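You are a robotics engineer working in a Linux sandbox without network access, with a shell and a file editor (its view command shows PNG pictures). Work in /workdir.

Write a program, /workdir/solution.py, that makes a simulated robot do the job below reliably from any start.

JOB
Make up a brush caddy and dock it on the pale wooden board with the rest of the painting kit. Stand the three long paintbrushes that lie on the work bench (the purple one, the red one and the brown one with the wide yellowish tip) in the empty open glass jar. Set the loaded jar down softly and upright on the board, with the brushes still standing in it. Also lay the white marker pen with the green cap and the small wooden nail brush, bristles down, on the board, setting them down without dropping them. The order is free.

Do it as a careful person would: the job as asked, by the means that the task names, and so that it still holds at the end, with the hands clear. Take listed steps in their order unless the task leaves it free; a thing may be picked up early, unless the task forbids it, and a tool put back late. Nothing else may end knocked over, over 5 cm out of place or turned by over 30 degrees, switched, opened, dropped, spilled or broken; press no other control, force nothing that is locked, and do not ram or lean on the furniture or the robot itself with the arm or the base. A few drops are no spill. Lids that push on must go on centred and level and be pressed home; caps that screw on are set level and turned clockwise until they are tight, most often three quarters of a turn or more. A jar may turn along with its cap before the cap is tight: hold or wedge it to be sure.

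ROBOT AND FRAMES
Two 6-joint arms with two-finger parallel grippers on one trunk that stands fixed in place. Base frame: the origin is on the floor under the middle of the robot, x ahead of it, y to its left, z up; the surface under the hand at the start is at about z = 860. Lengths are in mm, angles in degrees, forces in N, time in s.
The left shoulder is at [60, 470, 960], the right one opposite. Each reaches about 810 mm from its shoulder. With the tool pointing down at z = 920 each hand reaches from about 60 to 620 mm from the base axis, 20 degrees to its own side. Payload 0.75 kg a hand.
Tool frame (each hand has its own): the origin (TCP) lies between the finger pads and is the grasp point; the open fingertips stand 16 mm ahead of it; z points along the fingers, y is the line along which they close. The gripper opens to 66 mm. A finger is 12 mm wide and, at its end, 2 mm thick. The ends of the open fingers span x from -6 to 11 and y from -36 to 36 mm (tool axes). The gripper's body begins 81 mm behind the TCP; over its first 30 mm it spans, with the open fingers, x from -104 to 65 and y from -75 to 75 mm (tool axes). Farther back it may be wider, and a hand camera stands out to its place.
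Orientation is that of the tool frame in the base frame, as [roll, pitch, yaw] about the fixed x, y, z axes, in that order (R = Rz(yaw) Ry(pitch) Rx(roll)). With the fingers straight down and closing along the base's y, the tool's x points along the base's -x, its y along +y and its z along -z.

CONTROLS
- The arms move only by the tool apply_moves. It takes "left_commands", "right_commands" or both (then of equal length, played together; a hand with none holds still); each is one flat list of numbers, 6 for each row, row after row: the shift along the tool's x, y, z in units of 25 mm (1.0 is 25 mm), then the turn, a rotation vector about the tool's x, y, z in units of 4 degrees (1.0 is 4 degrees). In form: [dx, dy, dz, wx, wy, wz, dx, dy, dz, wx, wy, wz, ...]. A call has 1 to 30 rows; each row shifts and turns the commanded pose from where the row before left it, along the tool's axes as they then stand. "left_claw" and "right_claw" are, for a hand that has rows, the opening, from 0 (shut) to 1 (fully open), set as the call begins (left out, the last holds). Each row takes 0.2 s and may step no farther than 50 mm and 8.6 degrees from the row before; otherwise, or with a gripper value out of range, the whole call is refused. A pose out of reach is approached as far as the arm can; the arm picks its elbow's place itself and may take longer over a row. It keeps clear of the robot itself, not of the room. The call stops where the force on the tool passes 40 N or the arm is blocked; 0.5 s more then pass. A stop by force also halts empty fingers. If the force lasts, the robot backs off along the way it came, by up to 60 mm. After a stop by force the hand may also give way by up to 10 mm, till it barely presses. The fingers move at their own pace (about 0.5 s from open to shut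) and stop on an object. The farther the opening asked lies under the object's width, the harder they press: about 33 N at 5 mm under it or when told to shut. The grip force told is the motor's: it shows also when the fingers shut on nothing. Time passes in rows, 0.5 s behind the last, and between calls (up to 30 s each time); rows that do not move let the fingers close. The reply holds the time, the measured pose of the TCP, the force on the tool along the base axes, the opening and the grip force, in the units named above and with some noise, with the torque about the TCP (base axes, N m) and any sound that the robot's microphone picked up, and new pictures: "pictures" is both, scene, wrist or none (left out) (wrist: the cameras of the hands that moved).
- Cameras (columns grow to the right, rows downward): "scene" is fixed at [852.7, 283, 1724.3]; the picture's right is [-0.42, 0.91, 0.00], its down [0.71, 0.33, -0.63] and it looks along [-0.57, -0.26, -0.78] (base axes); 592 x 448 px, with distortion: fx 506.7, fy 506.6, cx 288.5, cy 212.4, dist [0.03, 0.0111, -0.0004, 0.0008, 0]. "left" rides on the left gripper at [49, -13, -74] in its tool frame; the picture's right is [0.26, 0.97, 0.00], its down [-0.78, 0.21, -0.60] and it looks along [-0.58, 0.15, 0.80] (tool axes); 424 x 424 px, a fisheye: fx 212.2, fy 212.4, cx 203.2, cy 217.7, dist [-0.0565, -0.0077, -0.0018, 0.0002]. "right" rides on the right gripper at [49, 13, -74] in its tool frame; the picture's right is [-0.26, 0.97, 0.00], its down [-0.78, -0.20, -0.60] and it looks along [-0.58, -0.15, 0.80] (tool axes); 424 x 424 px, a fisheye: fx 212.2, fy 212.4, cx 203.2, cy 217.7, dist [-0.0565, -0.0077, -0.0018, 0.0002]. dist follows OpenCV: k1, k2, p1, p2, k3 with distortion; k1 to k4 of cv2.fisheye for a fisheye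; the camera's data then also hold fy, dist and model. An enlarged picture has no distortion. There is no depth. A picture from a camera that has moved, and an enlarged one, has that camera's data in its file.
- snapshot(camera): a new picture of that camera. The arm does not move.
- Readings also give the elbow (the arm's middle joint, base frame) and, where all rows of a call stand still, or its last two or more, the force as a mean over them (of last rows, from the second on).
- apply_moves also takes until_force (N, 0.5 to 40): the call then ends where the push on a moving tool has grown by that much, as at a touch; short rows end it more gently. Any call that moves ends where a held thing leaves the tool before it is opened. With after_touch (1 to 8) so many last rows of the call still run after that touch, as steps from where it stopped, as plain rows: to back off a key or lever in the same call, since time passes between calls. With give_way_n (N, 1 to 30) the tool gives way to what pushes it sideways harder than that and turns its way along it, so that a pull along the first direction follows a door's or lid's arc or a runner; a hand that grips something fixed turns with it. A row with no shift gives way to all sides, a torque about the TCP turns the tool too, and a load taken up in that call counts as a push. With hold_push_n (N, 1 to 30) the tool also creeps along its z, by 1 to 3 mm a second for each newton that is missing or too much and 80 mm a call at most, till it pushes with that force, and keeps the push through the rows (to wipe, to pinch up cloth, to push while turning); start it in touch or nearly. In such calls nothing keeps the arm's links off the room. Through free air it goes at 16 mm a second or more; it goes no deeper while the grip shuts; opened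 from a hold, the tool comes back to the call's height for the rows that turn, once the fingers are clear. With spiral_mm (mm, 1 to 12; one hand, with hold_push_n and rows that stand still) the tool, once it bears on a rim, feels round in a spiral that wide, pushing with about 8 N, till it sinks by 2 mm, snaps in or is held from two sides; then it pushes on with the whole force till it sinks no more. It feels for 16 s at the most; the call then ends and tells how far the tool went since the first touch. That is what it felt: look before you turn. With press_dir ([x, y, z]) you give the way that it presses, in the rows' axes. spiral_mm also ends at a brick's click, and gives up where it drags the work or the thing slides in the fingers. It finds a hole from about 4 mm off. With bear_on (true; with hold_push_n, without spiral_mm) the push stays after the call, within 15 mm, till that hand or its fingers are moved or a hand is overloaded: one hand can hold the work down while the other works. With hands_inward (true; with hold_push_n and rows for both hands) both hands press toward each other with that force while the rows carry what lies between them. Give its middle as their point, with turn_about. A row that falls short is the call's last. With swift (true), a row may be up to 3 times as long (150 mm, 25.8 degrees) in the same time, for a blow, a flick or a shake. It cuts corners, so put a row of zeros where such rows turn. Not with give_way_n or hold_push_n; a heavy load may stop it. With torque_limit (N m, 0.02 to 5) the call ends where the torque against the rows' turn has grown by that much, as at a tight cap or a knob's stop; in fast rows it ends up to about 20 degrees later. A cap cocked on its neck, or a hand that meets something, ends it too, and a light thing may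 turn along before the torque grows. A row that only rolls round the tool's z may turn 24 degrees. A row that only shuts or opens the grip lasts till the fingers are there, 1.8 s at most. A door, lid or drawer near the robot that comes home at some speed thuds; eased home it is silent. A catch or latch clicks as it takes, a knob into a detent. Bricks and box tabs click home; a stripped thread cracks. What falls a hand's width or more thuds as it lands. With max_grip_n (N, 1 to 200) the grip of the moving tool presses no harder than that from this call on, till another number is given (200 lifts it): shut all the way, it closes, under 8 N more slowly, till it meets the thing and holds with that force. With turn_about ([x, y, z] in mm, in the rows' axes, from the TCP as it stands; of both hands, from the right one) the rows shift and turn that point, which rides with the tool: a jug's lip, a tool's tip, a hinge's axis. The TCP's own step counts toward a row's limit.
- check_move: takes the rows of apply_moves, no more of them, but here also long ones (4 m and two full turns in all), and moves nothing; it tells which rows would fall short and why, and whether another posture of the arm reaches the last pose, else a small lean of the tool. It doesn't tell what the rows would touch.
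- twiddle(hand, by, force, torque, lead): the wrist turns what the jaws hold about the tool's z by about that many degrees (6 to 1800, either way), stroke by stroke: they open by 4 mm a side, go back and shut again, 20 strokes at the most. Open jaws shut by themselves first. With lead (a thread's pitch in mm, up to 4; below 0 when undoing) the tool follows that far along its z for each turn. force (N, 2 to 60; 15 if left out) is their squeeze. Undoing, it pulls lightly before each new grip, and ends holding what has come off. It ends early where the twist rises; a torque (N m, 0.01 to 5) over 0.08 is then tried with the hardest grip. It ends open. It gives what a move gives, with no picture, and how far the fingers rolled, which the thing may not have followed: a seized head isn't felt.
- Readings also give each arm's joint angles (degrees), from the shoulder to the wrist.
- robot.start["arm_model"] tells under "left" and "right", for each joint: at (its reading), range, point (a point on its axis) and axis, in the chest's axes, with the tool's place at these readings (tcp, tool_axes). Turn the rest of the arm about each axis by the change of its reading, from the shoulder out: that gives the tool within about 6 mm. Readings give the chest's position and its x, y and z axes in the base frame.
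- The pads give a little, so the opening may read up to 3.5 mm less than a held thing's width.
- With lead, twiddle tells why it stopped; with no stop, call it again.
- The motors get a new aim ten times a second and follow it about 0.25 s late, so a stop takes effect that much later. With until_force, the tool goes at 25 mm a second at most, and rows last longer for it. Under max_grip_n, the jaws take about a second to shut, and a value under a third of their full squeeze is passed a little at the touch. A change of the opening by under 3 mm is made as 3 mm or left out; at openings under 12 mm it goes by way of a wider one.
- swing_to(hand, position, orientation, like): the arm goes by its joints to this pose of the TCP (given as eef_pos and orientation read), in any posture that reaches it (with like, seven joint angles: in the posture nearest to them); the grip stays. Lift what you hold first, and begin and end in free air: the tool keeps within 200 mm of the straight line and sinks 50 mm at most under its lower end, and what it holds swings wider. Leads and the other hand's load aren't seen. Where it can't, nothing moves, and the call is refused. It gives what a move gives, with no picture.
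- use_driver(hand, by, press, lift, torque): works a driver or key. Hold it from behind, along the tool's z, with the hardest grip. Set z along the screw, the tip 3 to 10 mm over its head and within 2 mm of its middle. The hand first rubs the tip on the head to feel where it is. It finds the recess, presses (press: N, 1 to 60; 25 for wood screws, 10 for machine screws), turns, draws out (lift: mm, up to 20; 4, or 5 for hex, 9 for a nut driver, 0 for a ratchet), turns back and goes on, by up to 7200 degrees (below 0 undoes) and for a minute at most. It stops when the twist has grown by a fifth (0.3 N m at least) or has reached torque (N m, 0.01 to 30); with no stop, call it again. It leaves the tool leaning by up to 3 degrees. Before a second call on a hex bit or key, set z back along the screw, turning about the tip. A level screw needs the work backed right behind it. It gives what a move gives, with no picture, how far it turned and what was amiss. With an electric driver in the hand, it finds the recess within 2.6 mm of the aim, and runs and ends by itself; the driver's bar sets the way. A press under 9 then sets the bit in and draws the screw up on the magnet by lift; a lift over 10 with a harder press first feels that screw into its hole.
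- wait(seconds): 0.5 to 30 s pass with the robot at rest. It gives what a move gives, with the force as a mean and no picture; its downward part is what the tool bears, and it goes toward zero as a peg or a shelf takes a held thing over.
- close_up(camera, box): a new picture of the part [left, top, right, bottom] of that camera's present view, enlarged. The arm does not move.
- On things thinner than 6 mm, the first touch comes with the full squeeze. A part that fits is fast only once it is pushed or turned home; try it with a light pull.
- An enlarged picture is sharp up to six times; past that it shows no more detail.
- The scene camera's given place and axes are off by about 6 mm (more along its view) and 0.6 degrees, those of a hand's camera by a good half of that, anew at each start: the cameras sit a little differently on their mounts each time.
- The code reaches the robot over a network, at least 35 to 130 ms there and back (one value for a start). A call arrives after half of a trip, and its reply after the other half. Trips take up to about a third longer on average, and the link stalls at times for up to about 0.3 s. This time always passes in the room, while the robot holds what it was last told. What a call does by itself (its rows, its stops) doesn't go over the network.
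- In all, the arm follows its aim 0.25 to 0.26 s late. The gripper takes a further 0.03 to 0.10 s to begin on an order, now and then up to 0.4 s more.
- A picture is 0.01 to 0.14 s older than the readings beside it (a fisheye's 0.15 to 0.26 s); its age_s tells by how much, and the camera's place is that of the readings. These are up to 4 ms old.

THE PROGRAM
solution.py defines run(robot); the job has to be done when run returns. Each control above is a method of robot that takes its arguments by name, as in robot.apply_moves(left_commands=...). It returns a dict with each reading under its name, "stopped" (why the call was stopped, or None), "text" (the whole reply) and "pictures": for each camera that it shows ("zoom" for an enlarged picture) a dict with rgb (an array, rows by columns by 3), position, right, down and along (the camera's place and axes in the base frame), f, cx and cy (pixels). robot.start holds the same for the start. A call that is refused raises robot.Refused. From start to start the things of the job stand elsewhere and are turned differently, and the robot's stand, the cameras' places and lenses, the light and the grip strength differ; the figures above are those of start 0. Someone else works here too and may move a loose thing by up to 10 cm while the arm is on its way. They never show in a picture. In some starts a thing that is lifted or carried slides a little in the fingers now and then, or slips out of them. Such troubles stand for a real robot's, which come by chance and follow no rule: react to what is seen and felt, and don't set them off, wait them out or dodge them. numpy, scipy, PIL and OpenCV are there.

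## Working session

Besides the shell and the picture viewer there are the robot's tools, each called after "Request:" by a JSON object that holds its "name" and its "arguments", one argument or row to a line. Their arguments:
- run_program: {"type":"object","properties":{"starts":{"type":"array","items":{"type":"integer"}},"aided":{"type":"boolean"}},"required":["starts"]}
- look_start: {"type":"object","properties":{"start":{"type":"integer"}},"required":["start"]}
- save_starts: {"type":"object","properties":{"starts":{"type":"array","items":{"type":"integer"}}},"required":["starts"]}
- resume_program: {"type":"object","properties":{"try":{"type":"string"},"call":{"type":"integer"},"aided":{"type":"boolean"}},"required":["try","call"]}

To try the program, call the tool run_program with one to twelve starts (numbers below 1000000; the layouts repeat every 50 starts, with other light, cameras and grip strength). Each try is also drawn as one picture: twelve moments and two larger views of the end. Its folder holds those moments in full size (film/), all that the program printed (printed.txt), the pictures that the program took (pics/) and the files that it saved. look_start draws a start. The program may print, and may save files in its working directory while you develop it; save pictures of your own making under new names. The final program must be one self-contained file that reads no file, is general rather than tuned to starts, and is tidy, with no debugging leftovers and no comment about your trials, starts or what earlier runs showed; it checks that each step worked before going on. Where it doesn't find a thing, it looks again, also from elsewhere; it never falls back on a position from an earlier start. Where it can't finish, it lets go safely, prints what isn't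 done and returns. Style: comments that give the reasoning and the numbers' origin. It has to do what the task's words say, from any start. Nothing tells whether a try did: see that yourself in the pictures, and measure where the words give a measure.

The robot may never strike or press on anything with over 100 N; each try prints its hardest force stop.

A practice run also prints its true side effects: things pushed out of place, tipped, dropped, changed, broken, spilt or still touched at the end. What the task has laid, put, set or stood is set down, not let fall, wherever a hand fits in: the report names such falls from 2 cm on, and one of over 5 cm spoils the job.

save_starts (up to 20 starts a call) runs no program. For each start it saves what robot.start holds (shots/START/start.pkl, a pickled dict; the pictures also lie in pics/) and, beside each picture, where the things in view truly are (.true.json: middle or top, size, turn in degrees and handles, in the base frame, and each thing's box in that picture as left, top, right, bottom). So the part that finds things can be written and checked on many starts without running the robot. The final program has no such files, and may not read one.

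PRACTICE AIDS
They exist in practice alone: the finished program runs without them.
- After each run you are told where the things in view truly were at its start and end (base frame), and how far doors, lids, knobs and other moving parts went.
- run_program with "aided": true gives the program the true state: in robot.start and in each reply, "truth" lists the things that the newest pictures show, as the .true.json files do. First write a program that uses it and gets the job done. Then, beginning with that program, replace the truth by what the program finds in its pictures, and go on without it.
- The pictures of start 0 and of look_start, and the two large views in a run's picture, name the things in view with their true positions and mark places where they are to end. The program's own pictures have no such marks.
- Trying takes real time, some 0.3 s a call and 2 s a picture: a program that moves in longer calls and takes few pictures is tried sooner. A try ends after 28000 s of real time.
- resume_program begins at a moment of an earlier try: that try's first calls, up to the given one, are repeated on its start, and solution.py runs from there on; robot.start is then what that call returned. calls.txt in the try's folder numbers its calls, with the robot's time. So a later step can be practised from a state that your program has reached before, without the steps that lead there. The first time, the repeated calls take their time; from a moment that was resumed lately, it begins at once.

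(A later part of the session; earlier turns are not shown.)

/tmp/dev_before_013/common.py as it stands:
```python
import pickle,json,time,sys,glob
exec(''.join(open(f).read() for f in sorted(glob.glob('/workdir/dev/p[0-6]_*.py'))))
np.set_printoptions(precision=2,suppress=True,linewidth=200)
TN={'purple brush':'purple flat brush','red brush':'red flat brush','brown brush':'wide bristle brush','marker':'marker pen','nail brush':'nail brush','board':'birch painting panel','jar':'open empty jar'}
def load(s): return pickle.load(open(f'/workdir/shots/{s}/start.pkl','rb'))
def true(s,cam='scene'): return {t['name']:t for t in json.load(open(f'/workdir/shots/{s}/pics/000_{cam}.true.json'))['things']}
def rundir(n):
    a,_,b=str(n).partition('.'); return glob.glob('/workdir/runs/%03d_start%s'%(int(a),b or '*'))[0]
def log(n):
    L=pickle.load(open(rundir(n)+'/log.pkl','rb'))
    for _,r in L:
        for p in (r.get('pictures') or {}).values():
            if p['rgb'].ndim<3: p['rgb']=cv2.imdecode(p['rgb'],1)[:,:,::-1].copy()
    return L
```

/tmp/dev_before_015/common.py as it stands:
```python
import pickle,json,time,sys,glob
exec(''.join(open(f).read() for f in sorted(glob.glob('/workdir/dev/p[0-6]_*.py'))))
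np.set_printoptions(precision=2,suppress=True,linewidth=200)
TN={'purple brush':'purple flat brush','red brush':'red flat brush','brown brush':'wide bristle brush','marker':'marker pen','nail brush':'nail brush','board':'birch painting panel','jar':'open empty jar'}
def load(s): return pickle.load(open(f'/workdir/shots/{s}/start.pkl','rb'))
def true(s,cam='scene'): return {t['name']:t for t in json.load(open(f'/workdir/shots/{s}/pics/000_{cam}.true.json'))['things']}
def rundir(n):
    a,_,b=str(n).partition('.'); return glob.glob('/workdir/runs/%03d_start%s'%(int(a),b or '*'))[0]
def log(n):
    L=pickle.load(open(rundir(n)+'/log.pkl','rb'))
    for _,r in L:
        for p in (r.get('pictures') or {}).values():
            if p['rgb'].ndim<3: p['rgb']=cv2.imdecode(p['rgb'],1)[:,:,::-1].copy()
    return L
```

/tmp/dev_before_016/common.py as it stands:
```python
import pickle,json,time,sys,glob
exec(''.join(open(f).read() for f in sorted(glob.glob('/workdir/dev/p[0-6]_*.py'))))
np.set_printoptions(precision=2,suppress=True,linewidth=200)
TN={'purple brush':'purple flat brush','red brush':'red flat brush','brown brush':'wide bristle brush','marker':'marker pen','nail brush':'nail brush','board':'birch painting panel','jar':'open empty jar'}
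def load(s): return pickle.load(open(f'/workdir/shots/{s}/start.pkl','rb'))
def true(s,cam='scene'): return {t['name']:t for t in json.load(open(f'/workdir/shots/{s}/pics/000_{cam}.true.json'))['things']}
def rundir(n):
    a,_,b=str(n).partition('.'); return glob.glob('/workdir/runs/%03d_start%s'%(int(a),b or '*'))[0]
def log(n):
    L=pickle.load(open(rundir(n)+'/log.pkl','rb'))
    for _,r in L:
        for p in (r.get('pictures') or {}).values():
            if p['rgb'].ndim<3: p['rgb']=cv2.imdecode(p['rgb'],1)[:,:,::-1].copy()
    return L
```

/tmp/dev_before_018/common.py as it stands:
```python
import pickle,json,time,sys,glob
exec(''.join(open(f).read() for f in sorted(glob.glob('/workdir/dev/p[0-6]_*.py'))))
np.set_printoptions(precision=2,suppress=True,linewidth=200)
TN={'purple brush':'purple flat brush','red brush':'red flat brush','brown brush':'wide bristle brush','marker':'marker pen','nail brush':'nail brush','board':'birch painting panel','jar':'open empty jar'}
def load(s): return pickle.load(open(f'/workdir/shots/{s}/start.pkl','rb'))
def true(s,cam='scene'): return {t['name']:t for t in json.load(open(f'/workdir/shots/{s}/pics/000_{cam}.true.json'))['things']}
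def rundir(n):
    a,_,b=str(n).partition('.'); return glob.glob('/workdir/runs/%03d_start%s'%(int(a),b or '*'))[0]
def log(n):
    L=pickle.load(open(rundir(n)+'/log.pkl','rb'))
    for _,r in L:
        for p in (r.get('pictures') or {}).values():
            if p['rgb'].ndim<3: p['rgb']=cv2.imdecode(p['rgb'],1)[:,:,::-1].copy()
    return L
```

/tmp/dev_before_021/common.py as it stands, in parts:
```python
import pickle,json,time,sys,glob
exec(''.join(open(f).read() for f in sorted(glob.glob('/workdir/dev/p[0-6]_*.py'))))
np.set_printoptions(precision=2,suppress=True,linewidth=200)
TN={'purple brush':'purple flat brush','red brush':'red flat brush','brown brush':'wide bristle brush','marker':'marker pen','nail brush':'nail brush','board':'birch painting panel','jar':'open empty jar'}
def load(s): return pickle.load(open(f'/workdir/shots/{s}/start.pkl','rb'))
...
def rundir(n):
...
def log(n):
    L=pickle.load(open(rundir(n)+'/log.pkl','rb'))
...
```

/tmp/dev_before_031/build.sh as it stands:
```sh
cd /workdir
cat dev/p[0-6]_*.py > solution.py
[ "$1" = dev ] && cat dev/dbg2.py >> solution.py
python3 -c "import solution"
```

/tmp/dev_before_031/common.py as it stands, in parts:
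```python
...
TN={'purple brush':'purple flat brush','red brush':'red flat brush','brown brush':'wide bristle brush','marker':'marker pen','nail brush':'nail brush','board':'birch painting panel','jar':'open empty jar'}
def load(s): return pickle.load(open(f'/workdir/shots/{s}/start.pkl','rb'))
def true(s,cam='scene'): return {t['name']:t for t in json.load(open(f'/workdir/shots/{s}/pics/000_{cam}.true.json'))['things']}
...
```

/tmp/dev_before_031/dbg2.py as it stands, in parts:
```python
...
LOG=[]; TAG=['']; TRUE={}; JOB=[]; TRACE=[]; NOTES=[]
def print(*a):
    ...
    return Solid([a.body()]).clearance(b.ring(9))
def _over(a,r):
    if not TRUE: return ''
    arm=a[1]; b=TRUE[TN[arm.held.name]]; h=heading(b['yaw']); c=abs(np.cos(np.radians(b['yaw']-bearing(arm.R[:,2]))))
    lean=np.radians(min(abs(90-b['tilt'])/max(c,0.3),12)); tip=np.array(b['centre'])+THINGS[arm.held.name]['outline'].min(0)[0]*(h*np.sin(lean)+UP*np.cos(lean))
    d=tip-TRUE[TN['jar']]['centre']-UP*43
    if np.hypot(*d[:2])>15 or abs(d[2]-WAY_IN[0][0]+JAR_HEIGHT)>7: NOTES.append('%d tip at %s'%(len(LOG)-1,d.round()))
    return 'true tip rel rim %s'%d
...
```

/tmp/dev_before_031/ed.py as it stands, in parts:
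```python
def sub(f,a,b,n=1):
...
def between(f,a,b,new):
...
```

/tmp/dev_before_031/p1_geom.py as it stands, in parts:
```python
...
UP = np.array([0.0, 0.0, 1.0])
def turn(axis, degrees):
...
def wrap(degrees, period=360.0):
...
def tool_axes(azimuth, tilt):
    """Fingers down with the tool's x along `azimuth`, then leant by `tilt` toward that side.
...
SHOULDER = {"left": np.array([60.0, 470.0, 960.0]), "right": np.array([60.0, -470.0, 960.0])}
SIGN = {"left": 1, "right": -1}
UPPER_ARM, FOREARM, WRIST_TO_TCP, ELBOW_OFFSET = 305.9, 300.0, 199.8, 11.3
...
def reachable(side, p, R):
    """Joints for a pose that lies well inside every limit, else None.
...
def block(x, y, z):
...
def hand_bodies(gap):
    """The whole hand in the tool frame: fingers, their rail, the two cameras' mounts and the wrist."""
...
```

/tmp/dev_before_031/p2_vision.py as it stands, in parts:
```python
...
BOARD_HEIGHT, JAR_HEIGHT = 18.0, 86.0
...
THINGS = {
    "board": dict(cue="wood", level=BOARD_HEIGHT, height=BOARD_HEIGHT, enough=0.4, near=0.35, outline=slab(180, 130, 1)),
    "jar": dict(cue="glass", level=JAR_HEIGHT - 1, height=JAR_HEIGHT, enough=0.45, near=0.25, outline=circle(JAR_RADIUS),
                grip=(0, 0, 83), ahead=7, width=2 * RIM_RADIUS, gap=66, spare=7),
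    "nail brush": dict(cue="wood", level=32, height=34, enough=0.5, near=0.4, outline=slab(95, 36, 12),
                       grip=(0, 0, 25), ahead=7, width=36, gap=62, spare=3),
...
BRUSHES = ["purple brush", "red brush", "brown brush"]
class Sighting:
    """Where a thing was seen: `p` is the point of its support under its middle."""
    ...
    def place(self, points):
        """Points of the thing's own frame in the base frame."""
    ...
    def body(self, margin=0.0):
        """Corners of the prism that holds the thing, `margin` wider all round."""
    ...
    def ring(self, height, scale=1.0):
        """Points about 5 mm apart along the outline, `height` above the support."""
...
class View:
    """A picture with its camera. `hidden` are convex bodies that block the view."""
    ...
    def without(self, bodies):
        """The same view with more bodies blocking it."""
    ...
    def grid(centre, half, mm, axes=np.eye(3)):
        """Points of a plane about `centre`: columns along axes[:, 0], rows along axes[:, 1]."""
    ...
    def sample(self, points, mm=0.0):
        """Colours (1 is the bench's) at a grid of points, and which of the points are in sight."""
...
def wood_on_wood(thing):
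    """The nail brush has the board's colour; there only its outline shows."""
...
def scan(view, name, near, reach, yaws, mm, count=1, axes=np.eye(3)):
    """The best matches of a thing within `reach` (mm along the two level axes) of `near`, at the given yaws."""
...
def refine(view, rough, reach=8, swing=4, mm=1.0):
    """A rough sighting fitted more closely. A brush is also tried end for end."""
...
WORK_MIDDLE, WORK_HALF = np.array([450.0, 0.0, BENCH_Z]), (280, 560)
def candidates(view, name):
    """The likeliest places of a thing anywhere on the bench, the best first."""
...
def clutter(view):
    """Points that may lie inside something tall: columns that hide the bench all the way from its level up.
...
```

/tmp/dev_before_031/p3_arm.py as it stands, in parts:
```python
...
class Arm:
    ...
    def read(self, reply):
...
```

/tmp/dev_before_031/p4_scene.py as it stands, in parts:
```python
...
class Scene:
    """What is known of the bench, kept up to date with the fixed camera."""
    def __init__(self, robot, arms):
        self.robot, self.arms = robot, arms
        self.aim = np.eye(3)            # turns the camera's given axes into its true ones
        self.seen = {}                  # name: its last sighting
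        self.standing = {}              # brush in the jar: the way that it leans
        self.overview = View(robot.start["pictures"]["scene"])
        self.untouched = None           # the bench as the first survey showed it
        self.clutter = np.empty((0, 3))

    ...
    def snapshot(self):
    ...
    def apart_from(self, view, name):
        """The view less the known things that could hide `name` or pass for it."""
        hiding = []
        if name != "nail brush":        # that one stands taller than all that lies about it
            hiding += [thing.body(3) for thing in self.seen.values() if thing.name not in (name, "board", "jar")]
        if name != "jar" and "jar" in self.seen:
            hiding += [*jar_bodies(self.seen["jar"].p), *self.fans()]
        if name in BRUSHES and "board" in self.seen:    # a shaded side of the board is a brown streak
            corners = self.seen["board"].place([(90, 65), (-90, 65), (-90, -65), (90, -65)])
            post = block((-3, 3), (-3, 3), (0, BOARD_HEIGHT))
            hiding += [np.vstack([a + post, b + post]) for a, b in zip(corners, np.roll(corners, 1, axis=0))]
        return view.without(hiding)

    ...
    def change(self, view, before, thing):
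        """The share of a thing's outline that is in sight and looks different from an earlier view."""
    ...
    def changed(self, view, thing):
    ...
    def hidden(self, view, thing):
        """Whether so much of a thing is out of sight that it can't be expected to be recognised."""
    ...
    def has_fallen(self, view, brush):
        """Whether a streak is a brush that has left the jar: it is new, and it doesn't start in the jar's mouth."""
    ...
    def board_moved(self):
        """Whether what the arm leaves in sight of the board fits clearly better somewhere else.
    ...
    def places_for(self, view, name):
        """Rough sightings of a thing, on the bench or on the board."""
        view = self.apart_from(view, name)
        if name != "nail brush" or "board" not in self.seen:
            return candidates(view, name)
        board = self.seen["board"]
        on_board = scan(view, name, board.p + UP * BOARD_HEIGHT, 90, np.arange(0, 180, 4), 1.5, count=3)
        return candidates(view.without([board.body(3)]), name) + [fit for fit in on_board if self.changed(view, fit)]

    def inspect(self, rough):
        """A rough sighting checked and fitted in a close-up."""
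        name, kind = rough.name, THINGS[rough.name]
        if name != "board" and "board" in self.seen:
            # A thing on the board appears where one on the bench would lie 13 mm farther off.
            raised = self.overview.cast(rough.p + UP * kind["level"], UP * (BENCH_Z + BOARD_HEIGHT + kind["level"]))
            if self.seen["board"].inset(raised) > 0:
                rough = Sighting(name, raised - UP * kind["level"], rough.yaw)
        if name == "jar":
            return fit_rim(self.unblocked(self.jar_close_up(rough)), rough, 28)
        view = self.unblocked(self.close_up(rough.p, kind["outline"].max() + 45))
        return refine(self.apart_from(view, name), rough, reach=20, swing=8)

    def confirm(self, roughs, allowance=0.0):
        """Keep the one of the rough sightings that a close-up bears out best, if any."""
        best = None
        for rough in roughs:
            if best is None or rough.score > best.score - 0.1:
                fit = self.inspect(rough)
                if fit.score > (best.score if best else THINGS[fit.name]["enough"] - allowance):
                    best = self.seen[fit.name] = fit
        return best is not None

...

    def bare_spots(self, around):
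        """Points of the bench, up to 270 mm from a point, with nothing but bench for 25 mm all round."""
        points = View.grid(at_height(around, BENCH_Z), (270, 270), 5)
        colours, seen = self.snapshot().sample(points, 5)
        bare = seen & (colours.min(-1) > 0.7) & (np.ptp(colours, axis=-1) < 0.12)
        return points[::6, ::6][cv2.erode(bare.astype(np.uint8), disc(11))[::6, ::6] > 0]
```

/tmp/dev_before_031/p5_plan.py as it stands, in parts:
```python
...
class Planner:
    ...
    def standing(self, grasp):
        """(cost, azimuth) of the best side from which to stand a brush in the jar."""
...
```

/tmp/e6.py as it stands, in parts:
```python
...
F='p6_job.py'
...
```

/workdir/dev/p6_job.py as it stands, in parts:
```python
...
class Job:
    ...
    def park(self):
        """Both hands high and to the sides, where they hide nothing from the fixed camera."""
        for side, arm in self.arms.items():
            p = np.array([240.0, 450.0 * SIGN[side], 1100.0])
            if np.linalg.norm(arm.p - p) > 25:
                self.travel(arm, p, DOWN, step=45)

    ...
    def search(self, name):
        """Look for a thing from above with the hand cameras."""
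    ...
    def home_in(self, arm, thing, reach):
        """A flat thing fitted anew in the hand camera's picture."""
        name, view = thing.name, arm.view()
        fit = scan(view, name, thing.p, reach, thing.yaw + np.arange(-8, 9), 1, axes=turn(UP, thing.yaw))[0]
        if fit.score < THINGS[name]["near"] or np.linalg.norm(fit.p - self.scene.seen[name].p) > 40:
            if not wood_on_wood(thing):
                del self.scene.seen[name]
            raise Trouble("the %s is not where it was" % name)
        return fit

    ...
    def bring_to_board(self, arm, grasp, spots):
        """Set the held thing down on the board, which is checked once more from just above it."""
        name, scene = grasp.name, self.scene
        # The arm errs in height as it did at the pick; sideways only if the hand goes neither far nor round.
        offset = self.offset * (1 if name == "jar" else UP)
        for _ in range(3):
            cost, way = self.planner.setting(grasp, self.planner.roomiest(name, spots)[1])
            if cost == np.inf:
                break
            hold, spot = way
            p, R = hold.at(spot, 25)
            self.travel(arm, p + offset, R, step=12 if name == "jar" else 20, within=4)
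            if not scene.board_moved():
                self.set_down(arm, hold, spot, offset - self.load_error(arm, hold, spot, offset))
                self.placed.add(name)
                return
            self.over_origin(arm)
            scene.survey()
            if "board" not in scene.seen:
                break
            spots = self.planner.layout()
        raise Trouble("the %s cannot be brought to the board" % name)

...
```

View /workdir/view/b.png

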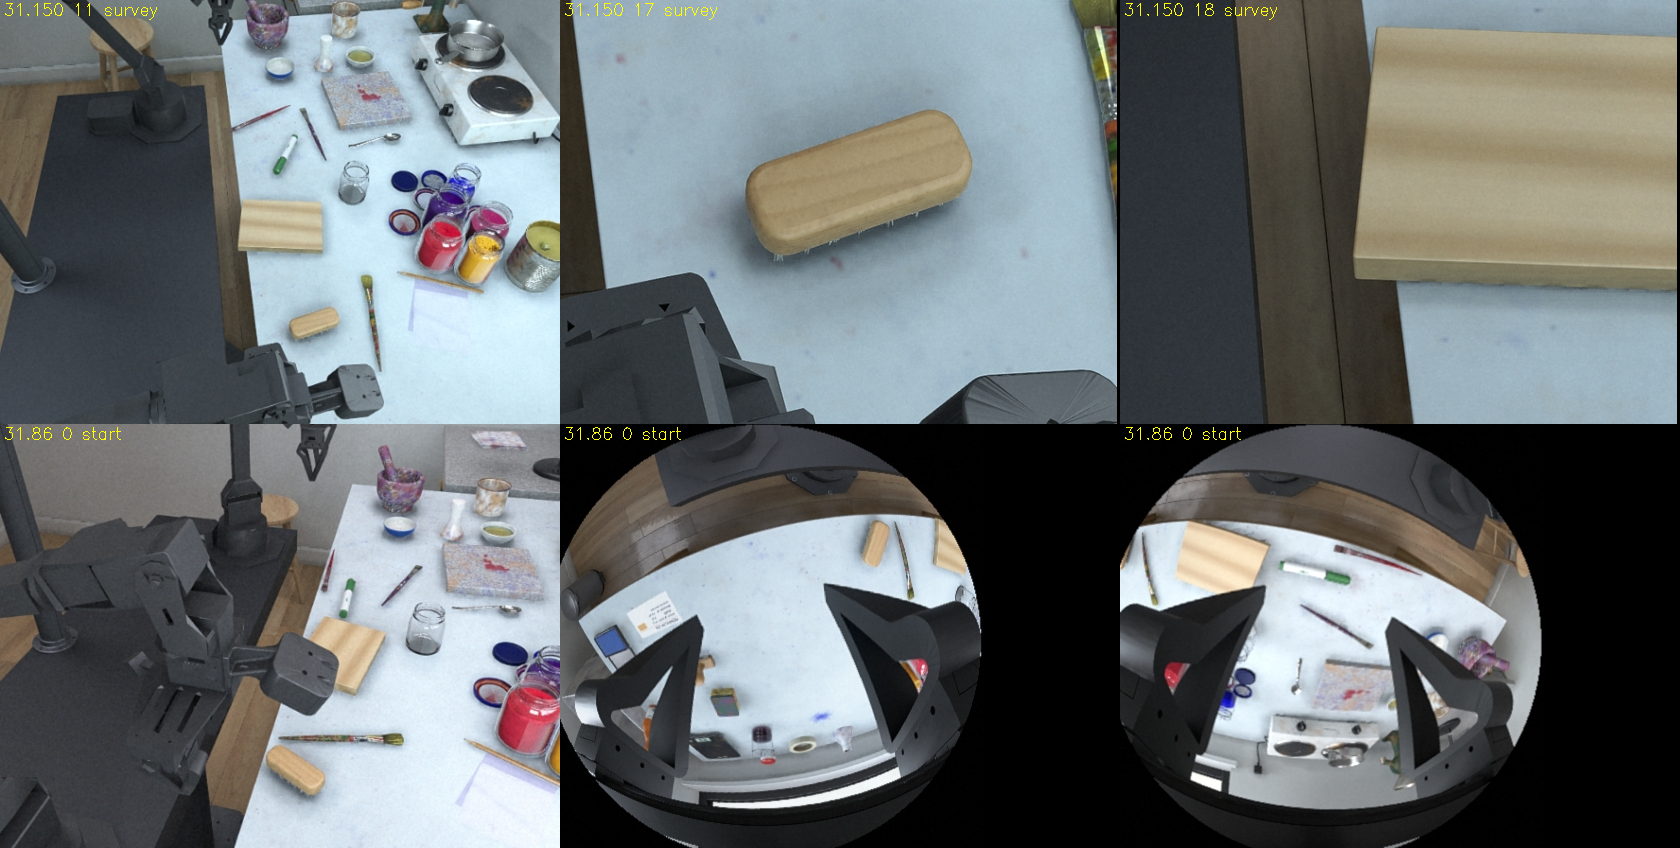

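```bash
cd /workdir; grep "nail\|load_error" runs/031_start63/trace.txt | cut -c1-150 | head -40
cat > /tmp/s1.py <<'E'
exec(open('/workdir/dev/common.py').read())
import re
rows={'marker':[],'nail brush':[],'jar':[]}
for d in sorted(glob.glob('/workdir/runs/0[23]*_start*')):
    try: T=open(d+'/trace.txt').read().split('\n')
    except: continue
    for i,l in enumerate(T):
        if 'load_error ->' in l:
            m=re.search(r'<(marker|nail brush|jar) \[(.*?)\] y(\S+) s(\S+) err \[(.*?)\]',T[i-1])
            if not m: continue
            n=m[1]; fit=np.array(m[2].split(),float); s=float(m[4]); e=np.array(m[5].split(),float)
            le=np.array(re.search(r'\[(.*?)\]',l)[1].split(),float)[:2]
            b=[re.search(r'err \[(.*?)\]',x) for x in T[:i] if 'inspect -> <board' in x]
            cam=np.array(b[-1][1].split(),float)
            rows[n].append((d[-13:],s,e-cam,le))
for n,r in rows.items():
    print(n,len(r))
    for lo,hi in ((0,.25),(.25,.3),(.3,.35),(.35,.4),(.4,.5),(.5,2)):
        q=[x for x in r if lo<x[1]<=hi]
        if q: print('  ',lo,hi,len(q),'after',np.sort([np.linalg.norm(x[2]) for x in q])[::-1][:8].round(),'before',np.sort([np.linalg.norm(x[2]-x[3]) for x in q])[::-1][:8].round())
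cams=np.array([load(s)['pictures']['scene']['position'] for s in range(40)]); print(cams.round().astype(int).tolist())
E
python3 /tmp/s1.py
```

```text
  14 inspect -> <nail brush [ 383.5 -235.5  860. ] y23 s0.77 err [-0.5  8.5] 1> 
  36 load_error -> [ 1. 12.  0.] 
80 pick   <right nail brush az-16 t-40 r0>
  81 home_in -> <nail brush [ 390.  -253.4  860. ] y22 s0.76 err [ 6.  -9.4] 0> 
  82 home_in -> <nail brush [ 391.7 -254.9  860. ] y19 s0.74 err [  7.7 -10.9] -3> 
   ~85 nail brush by [-5. -4.  0.] to [379.0, -248.0, 877.0] yaw 22.0 1.0 tilt 0
88 bring_to_board   <right nail brush az-16 t-40 r0> 
  87 roomiest -> 14.02 <nail brush [436.2  82.7 878. ] y234 s0.00 err [ 57.2 331.7] 53> 
  92 scan -> <nail brush [450.8  65.  899.3] y234 s0.60 err [  5.8 -22. ] 2> 
  92 load_error -> [ 16. -17.   0.] 
93 set_down   <right nail brush az0 t-40 r0> <nail brush [436.2  82.7 878. ] y234 s0.00 err [-8.8 -4.3] 2> [-16.   17.    0.7]
  117 load_error -> [0.7 0.  0. ] 
  217 load_error -> [ 3.5 16.1  0. ] 
    nail brush ([430.0, 109.0, 895.0], -127.0, 0, [878.0, 912.0])
marker 51
   0.25 0.3 1 after [2.] before [9.]
   0.3 0.35 1 after [3.] before [2.]
   0.35 0.4 9 after [7. 7. 6. 4. 4. 2. 1. 1.] before [17. 14. 12. 12. 11.  6.  6.  5.]
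   0.4 0.5 21 after [377.   9.   9.   8.   8.   8.   7.   6.] before [374.  19.  18.  17.  16.  15.  14.  13.]
   0.5 2 19 after [7. 6. 6. 4. 3. 3. 3. 3.] before [28. 21. 16. 10.  9.  9.  8.  7.]
nail brush 50
   0.25 0.3 1 after [24.] before [18.]
   0.3 0.35 5 after [6. 5. 3. 2. 2.] before [8. 6. 5. 5. 1.]
   0.35 0.4 4 after [4. 2. 1. 1.] before [14.  8.  8.  7.]
   0.4 0.5 11 after [10. 10.  8.  8.  7.  7.  4.  3.] before [18. 10.  8.  7.  6.  5.  5.  5.]
   0.5 2 29 after [371.  32.  10.  10.   7.   7.   7.   7.] before [371.  18.  17.  14.   9.   8.   8.   7.]
jar 60
   0 0.25 1 after [4.] before [4.]
   0.35 0.4 3 after [2. 2. 0.] before [13.  3.  3.]
   0.4 0.5 14 after [372.  15.   5.   4.   4.   3.   3.   2.] before [372.   8.   8.   5.   3.   3.   3.   2.]
   0.5 2 42 after [8. 5. 5. 5. 4. 4. 4. 4.] before [11.  9.  8.  8.  7.  7.  7.  6.]
[[853, 283, 1724], [788, 604, 1448], [848, 9, 1595], [953, 169, 1650], [836, 194, 1647], [790, 120, 1785], [812, 540, 1600], [933, 125, 1615], [860, -104, 1675], [795, 551, 1496], [981, -387, 1502], [853, 148, 1683], [681, 478, 1688], [827, -479, 1559], [715, 596, 1602], [917, -508, 1569], [838, -319, 1566], [891, 600, 1498], [969, 731, 1762], [650, 550, 1532], [1009, 71, 1526], [1001, -41, 1635], [779, 323, 1713], [986, -16, 1542], [577, 372, 1685], [655, -650, 1619], [634, 562, 1571], [737, 467, 1558], [887, -92, 1619], [748, -626, 1611], [849, -360, 1504], [1080, -57, 1478], [818, 348, 1637], [994, -110, 1624], [648, -446, 1770], [1034, -133, 1472], [631, 742, 1498], [862, -294, 1638], [601, 427, 1676], [925, 194, 1703]]
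```

```bash
cd /workdir; cat > /tmp/s2.py <<'E'
exec(open('/workdir/dev/common.py').read())
import os
S=sorted(int(s) for s in os.listdir('shots') if s.isdigit())
C=[]; P=[]
for s in S:
    st=load(s); C.append(st['pictures']['scene']['position'])
    if s<40:
        t=true(s)
        for c in ('left','right'): t={**true(s,c),**t}
        for n in TN:
            if TN[n] in t: P.append((n,*Sighting(n,t[TN[n]]['centre'],t[TN[n]]['yaw']).ring(0)[:,:2].min(0),*Sighting(n,t[TN[n]]['centre'],t[TN[n]]['yaw']).ring(0)[:,:2].max(0)))
C=np.array(C); print(C.min(0),C.max(0)); print(C[S.index(150)],C[S.index(86)],C[S.index(63)]); print(np.sort(C[:,0])[:12])
for n in TN:
    a=np.array([p[1:] for p in P if p[0]==n]); print(n,a[:,:2].min(0),a[:,2:].max(0))
cube = block((-1, 1), (-1, 1), (-1, 1))
def sil(side,p,R):
    q=reachable(side,p,R)
    if q is None: return None
    up=turn(UP,q[0])@turn([0,1,0],q[1]+ELBOW_OFFSET-90)
    hand=[p+(b[:,None]+10*cube).reshape(-1,3)@R.T for b in hand_bodies(66)]
    j=[SHOULDER[side],SHOULDER[side]+UPPER_ARM*up[:,0],p-WRIST_TO_TCP*R[:,2]]
    return hand+[np.vstack([a+45*cube,b+45*cube]) for a,b in zip(j,j[1:])],q
G=View.grid(np.array([430,30,870.]),(190,430),10)
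V=[View(load(s)['pictures']['scene']) for s in S]
base=[v.sample(G)[1] for v in V]
for x,y,z,az in [(240,450,1100,180),(200,450,1100,180),(180,470,1050,180),(200,560,1100,180),(200,560,1050,180),(160,560,1050,180),(240,600,1050,180),(170,470,1020,180),(200,520,1040,180)]:
    b=[]
    for side in SHOULDER:
        r=sil(side,np.array([x,y*SIGN[side],z],float),tool_axes(az,0))
        if r is None: break
        b+=r[0]
    else:
        h=np.array([(s0&~v.without(b).sample(G)[1]).mean() for v,s0 in zip(V,base)])
        print(x,y,z,r[1].round(),'n>0.5%',(h>0.005).sum(),np.sort(h)[::-1][:6]); continue
    print(x,y,z,'no')
E
python3 /tmp/s2.py
```

```text
[ 182.3 -887.9 1435.7] [1079.5 1012.1 2037.8]
[ 218.  -604.  1744.3] [ 442.4 -770.7 1546.8] [ 565.  1012.1 1550. ]
[182.3 218.  340.4 442.4 466.  475.3 516.2 533.2 558.8 565.  576.8 582.7]
purple brush [316.49  43.06] [693.12 493.76]
red brush [226.87  23.  ] [515.85 461.98]
brown brush [ 236.59 -485.57] [572.25  13.02]
marker [187.15  46.39] [421.75 414.65]
nail brush [ 195.91 -428.66] [ 508.39 -120.93]
board [ 167.86 -255.2 ] [491.86 159.  ]
jar [370.94 -92.88] [607.11 179.45]
240 450 1100 [  6. -33. 112.   0. 101.   6.] n>0.5% 5 [0.18 0.11 0.07 0.04 0.02 0.  ]
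200 450 1100 [  8. -41. 116.   0. 104.   8.] n>0.5% 3 [0.08 0.06 0.04 0.   0.   0.  ]
180 470 1050 [  0. -47. 129.   0.  98.   0.] n>0.5% 2 [0.03 0.01 0.   0.   0.   0.  ]
200 560 1100 [-33. -36. 114.   0. 102. -33.] n>0.5% 1 [0.07 0.   0.   0.   0.   0.  ]
200 560 1050 [-33. -37. 124.   0.  93. -33.] n>0.5% 1 [0.06 0.   0.   0.   0.   0.  ]
160 560 1050 [-42. -44. 128.   0.  96. -42.] n>0.5% 0 [0. 0. 0. 0. 0. 0.]
240 600 1050 [-36. -26. 117.   0.  89. -36.] n>0.5% 2 [0.08 0.02 0.   0.   0.   0.  ]
170 470 1020 [  0. -50. 136.   0.  94.   0.] n>0.5% 2 [0.02 0.01 0.   0.   0.   0.  ]
200 520 1040 [-20. -41. 128.   0.  93. -20.] n>0.5% 2 [0.06 0.01 0.   0.   0.   0.  ]
```

```bash
cd /workdir; cp -r dev /tmp/dev_before_032; cat dev/ed.py; cat /tmp/v1.py; cat > /tmp/s3.py <<'E'
exec(open('/workdir/dev/common.py').read())
import os
from multiprocessing import Pool
S=sorted(int(s) for s in os.listdir('shots') if s.isdigit())
def one(s):
    cv2.setNumThreads(1)
    st=load(s); v=View(st['pictures']['scene']); t=true(s); out=[]
    rough=scan(v,'brown brush',WORK_MIDDLE,WORK_HALF,np.arange(0,360,4),2.5,count=7)
    for r in rough:
        fits=[refine(v,Sighting(n,r.p,r.yaw),reach=45,swing=3,mm=1.5) for n in BRUSHES]
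        f=max(fits,key=lambda f:f.score)
        who=[n for n in BRUSHES if TN[n] in t and np.hypot(*(f.p-t[TN[n]]['centre'])[:2])<75 and abs(wrap(f.yaw-t[TN[n]]['yaw'],180))<12]
        c,seen=v.sample(f.place([(x,y) for x in range(-100,101,10) for y in (-20,20)])[:,None])
        out.append((s,who[0] if who else None,f.name,[x.score for x in fits],f.p,c[:,0],seen[:,0]))
    return out
with Pool(2) as p: R=sum(p.map(one,S[::2]+[107,63,663]),[])
pickle.dump(R,open('/tmp/s3.pkl','wb'))
E
time python3 /tmp/s3.py
```

```text
def sub(f,a,b,n=1):
    f='/workdir/dev/'+f; s=open(f).read(); assert s.count(a)>=1,(f,a); open(f,'w').write(s.replace(a,b) if n==0 else s.replace(a,b,n))
def between(f,a,b,new):
    f='/workdir/dev/'+f; s=open(f).read(); i=s.index(a); j=s.index(b,i) if b else len(s); open(f,'w').write(s[:i]+new+s[j:])
exec(open('/workdir/dev/common.py').read())
import os
from multiprocessing import Pool
cv2.setNumThreads(1)
names=sys.argv[1].split(',') if sys.argv[1]!='all' else list(THINGS)
S=[int(a) for a in sys.argv[2:]] or sorted(int(d) for d in os.listdir('/workdir/shots'))
def one(s):
    st=load(s); T=true(s); v=View(st['pictures']['scene']); out={}
    class R: start=st
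    arms={side:Arm(R,side) for side in SHOULDER}
    sc=Scene(R,arms); v=sc.unblocked(v)
    for n in THINGS:
        t=T.get(TN[n])
        if not t: continue
        if n in names:
            c=candidates(sc.apart_from(v,n),n)
            e=[np.linalg.norm((f.p-t['centre'])[:2]) for f in c]
            ok=[k for k,f in enumerate(c) if e[k]<58 and (n=='jar' or abs(wrap(f.yaw-t['yaw'],180 if n in('board','nail brush') else 360))<15)]
            k=ok[0] if ok else -1
            out[n]=(k,c[k].score if ok else 0,max([f.score for j,f in enumerate(c) if j not in ok],default=0))
        else: ok=0
        sc.seen[n]=c[k] if n in names and ok else Sighting(n,at_height(t['centre'],860),t['yaw'])
    return s,out
with Pool(2) as p: res=dict(p.map(one,S))
pickle.dump(res,open('/tmp/v1.pkl','wb'))
for n in names:
    r={s:o[n] for s,o in res.items() if n in o}; a=np.array(list(r.values()))
    print(n,len(r),'true pct',np.percentile(a[a[:,0]>=0,1],[0,2,10,50]),'false pct',np.percentile(a[:,2],[50,90,98,100]))
    print('   miss',[s for s in r if r[s][0]<0],'not first',[(s,r[s][0]) for s in r if r[s][0]>0],'weak',[(s,round(r[s][1],2)) for s in sorted(r,key=lambda s:r[s][1]) if r[s][0]>=0][:6])
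real	1m29.814s
user	2m45.099s
sys	0m5.149s
```

```bash
cd /workdir; cat > /tmp/s4.py <<'E'
exec(open('/workdir/dev/common.py').read())
R=pickle.load(open('/tmp/s3.pkl','rb'))
for th in (0,0.6,0.68,0.75):
  for w in (0.3,0.5):
    sc=lambda r:max(r[3])-w*np.mean((r[5][:,1]<th)&r[6])
    T=np.array([sc(r) for r in R if r[1]]); F=sorted([(round(sc(r),2),r[0],tuple(r[4][:2].astype(int).tolist())) for r in R if not r[1]],reverse=True)
    print(th,w,'true',len(T),np.sort(T)[:14].round(2),'\n   false',np.array([f[0] for f in F[:30:2]]))
print(F[:14])
print('wrong name',[(r[0],r[1][:3],r[2][:3],np.round(r[3],2).tolist()) for r in R if r[1] and r[1]!=r[2]])
E
python3 /tmp/s4.py | sed 's/np.float64//g'
```

```text
0 0.3 true 266 [0.49 0.54 0.57 0.57 0.57 0.58 0.61 0.65 0.66 0.67 0.67 0.68 0.76 0.77] 
   false [0.93 0.89 0.85 0.83 0.81 0.79 0.76 0.75 0.73 0.72 0.71 0.71 0.69 0.69 0.68]
0 0.5 true 266 [0.49 0.54 0.57 0.57 0.57 0.58 0.61 0.65 0.66 0.67 0.67 0.68 0.76 0.77] 
   false [0.93 0.89 0.85 0.83 0.81 0.79 0.76 0.75 0.73 0.72 0.71 0.71 0.69 0.69 0.68]
0.6 0.3 true 266 [0.49 0.49 0.53 0.54 0.55 0.57 0.58 0.64 0.64 0.66 0.67 0.68 0.71 0.71] 
   false [0.92 0.88 0.83 0.81 0.79 0.78 0.75 0.72 0.71 0.7  0.68 0.68 0.68 0.67 0.65]
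0.6 0.5 true 266 [0.43 0.48 0.49 0.54 0.54 0.57 0.58 0.61 0.62 0.63 0.63 0.66 0.67 0.68] 
   false [0.92 0.88 0.82 0.81 0.79 0.77 0.74 0.72 0.7  0.69 0.68 0.68 0.67 0.67 0.64]
0.68 0.3 true 266 [0.47 0.48 0.53 0.54 0.55 0.56 0.57 0.62 0.64 0.66 0.67 0.68 0.71 0.71] 
   false [0.92 0.87 0.83 0.8  0.79 0.78 0.75 0.72 0.7  0.69 0.68 0.68 0.66 0.66 0.65]
0.68 0.5 true 266 [0.41 0.48 0.48 0.54 0.54 0.55 0.57 0.6  0.61 0.63 0.63 0.66 0.67 0.68] 
   false [0.92 0.87 0.82 0.8  0.78 0.75 0.74 0.71 0.69 0.68 0.68 0.67 0.66 0.65 0.63]
0.75 0.3 true 266 [0.44 0.48 0.53 0.54 0.55 0.55 0.57 0.62 0.64 0.65 0.67 0.68 0.71 0.71] 
   false [0.91 0.87 0.82 0.8  0.77 0.77 0.73 0.7  0.7  0.69 0.67 0.66 0.66 0.65 0.64]
0.75 0.5 true 266 [0.35 0.47 0.48 0.53 0.53 0.54 0.57 0.58 0.61 0.63 0.63 0.65 0.67 0.68] 
   false [0.9  0.87 0.8  0.78 0.75 0.75 0.71 0.69 0.69 0.68 0.67 0.65 0.64 0.63 0.62]
[((0.9), 54, (397, -23)), ((0.88), 63, (393, 144)), ((0.87), 663, (428, 120)), ((0.84), 18, (377, -32)), ((0.8), 171, (346, 54)), ((0.78), 153, (384, 21)), ((0.78), 112, (384, 90)), ((0.75), 106, (359, 52)), ((0.75), 78, (370, -56)), ((0.75), 64, (384, -46)), ((0.75), 36, (368, 148)), ((0.74), 108, (415, 47)), ((0.71), 6, (361, 53)), ((0.7), 104, (407, -7))]
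wrong name [(8, 'pur', 'bro', [0.56, 0.48, 0.65]), (20, 'pur', 'red', [0.84, 1.1, 0.81]), (24, 'red', 'bro', [0.05, -0.08, 0.49]), (26, 'pur', 'red', [0.71, 0.88, 0.53]), (28, 'pur', 'red', [0.84, 1.08, 0.83]), (38, 'pur', 'red', [0.76, 1.07, 0.67]), (64, 'red', 'bro', [0.48, 0.35, 0.67]), (70, 'pur', 'red', [0.83, 1.08, 0.79]), (88, 'pur', 'red', [0.93, 1.12, 0.85]), (104, 'pur', 'red', [0.69, 0.85, 0.65]), (120, 'pur', 'red', [0.82, 1.07, 0.78]), (126, 'pur', 'red', [0.69, 0.93, 0.6]), (138, 'pur', 'red', [0.84, 1.04, 0.65]), (161, 'red', 'bro', [0.08, -0.04, 0.61]), (175, 'pur', 'red', [0.77, 1.02, 0.75]), (181, 'pur', 'red', [0.91, 1.03, 0.83]), (185, 'pur', 'red', [0.73, 1.05, 0.72])]
```

```bash
cd /workdir; cat > /tmp/e1.py <<'E'
exec(open('/workdir/dev/ed.py').read())
f='p4_scene.py'
sub(f,'''        self.standing = {}              # brush in the jar: the way that it leans
''','''        self.standing = {}              # brush in the jar: the way that it leans
        self.misses = []                # sightings at which a hand then found nothing
''')
sub(f,'''        if name in BRUSHES and "board" in self.seen:    # a shaded side of the board is a brown streak
''','''        # A shaded side of the board is a brown streak, and its corner has half the outline of a nail brush.
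        if name in (*BRUSHES, "nail brush") and "board" in self.seen:
''')
between(f,'    def confirm(','    def bare_spots(','''    def doubt(self, thing):
        """What a sighting's score loses because a hand has been there in vain: a true match scores 0.2 over a false one."""
        return 0.15 * sum(miss.name == thing.name and np.linalg.norm(miss.p - thing.p) < 25 for miss in self.misses)

    def missed(self, name):
        self.misses.append(self.seen.pop(name))

    def confirm(self, roughs, allowance=0.0):
        """Keep and give the one of the rough sightings that a close-up bears out best, if any."""
        best = None
        for rough in sorted(roughs, key=lambda rough: self.doubt(rough) - rough.score):
            if best is None or rough.score - self.doubt(rough) > best.score - 0.1:
                fit = self.inspect(rough)
                fit.score -= self.doubt(fit)
                if fit.score > (best.score if best else THINGS[fit.name]["enough"] - allowance):
                    best = fit
        if best:
            self.seen[best.name] = best
        return best

    def find(self, view, names):
        """Find anew those of some things whose place looks different. They may be alike, so the surest match goes first."""
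        lost = [name for name in names if name not in self.seen
                or self.changed(view, self.seen[name]) and not self.confirm([self.seen[name]], 0.08)]
        # A standing brush is looked for only in case it has fallen out.
        while found := self.confirm([rough for name in lost for rough in self.places_for(view, name)
                                     if name not in self.standing or self.has_fallen(view, rough)]):
            lost.remove(found.name)
        for last in [self.seen[name] for name in lost if name in self.seen]:
            # Off the board the nail brush is plain to see; if it shows nowhere else, it is still there.
            if not self.hidden(view, last) and not wood_on_wood(last):
                del self.seen[last.name]

    def survey(self):
        """Look at the whole bench: first for things that can hide others, last for the brushes that should be standing."""
        view = self.snapshot()
        carried = [arm.held.name for arm in self.arms.values() if arm.held]
        lying = [name for name in BRUSHES if name not in self.standing]
        for names in ["board"], ["jar"], ["nail brush"], ["marker"], lying, list(self.standing):
            self.find(view, [name for name in names if name not in carried])
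        self.overview, self.untouched = view, self.untouched or view
        self.clutter = clutter(self.apart_from(view, None).without([t.body(8) for t in self.seen.values()]))

''')
f='p6_job.py'
sub(f,'[240.0, 450.0 * SIGN[side], 1100.0]','[170.0, 560.0 * SIGN[side], 1070.0]')
sub(f,'"""Both hands high and to the sides, where they hide nothing from the fixed camera."""','"""Both hands back and to the sides, where they hide nothing from the fixed camera."""')
sub(f,'''            if not wood_on_wood(thing):
                del self.scene.seen[name]
''','''            self.scene.missed(name)
''')
sub(f,'''step=12 if name == "jar" else 20, within=4)
            if not scene.board_moved():''','''step=12 if name == "jar" else 20, within=4, look="wrist")
            if not scene.board_moved():''')
E
python3 /tmp/e1.py; sed -i 's/for x,y,z,az in \[.*/for x,y,z,az in [(170,560,1070,180),(170,580,1080,180)]:/' /tmp/s2.py; python3 /tmp/s2.py | tail -2; python3 --version; grep -n "wood_on_wood" dev/p*.py
```

```text
170 560 1070 [-39. -42. 123.   0.  99. -39.] n>0.5% 1 [0.01 0.   0.   0.   0.   0.  ]
170 580 1080 [-45. -39. 119.   0.  99. -45.] n>0.5% 1 [0.01 0.   0.   0.   0.   0.  ]
Python 3.13.15
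dev/p2_vision.py:313:def wood_on_wood(thing):
dev/p2_vision.py:341:    if wood_on_wood(thing):
dev/p2_vision.py:351:    if wood_on_wood(Sighting(name, near)):
dev/p2_vision.py:449:        if wood_on_wood(fit):   # the marker's edges may pass for its sides, but the marker is not wood
dev/p4_scene.py:150:            if not self.hidden(view, last) and not wood_on_wood(last):
dev/p6_job.py:105:        thing = self.home_in(arm, thing, 60 if wood_on_wood(thing) else (60, 25))
dev/p6_job.py:112:        thing = self.home_in(arm, thing, 10 if wood_on_wood(thing) else (60, 25))
```

```bash
cd /workdir; cat > /tmp/e2.py <<'E'
exec(open('/workdir/dev/ed.py').read())
f='p6_job.py'
sub(f,'''            self.scene.missed(name)
''','''            if not wood_on_wood(thing):     # there it may only be too faint, and the jar must not be set on it
                self.scene.misses.append(self.scene.seen.pop(name))
''')
f='p4_scene.py'
sub(f,'''    def missed(self, name):
        self.misses.append(self.seen.pop(name))

''','')
between(f,'''        board = self.seen["board"]
        on_board = scan''','    def inspect(','''        board = self.seen["board"]
        roughs = candidates(view.without([board.body(3)]), name)
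        if self.untouched:      # the board was bare then, so its grain doesn't count
            fits = scan(view, name, board.p + UP * BOARD_HEIGHT, 90, np.arange(0, 180, 4), 1.5, count=3)
            roughs += [fit for fit in fits if self.change(view, self.untouched, fit) > 0.08]
        return roughs

''')
sub('dbg2.py',"def _over(a,r):","""_bm=Scene.board_moved
def _board_moved(s):
    arm=[a for a in s.arms.values() if a.held][0]
    LOG[-1][1]['hover']=dict(side=arm.side,mount=arm.mount,held=dict(vars(arm.held)),seen={n:(t.p.copy(),t.yaw) for n,t in s.seen.items()},true=copy.deepcopy(TRUE),aim=s.aim,offset=JOB[0].offset)
    return _bm(s)
Scene.board_moved=_board_moved
def _over(a,r):""")
E
python3 /tmp/e2.py; sh dev/build.sh dev; python3 -c "import solution"
```

```text
(no output)
```

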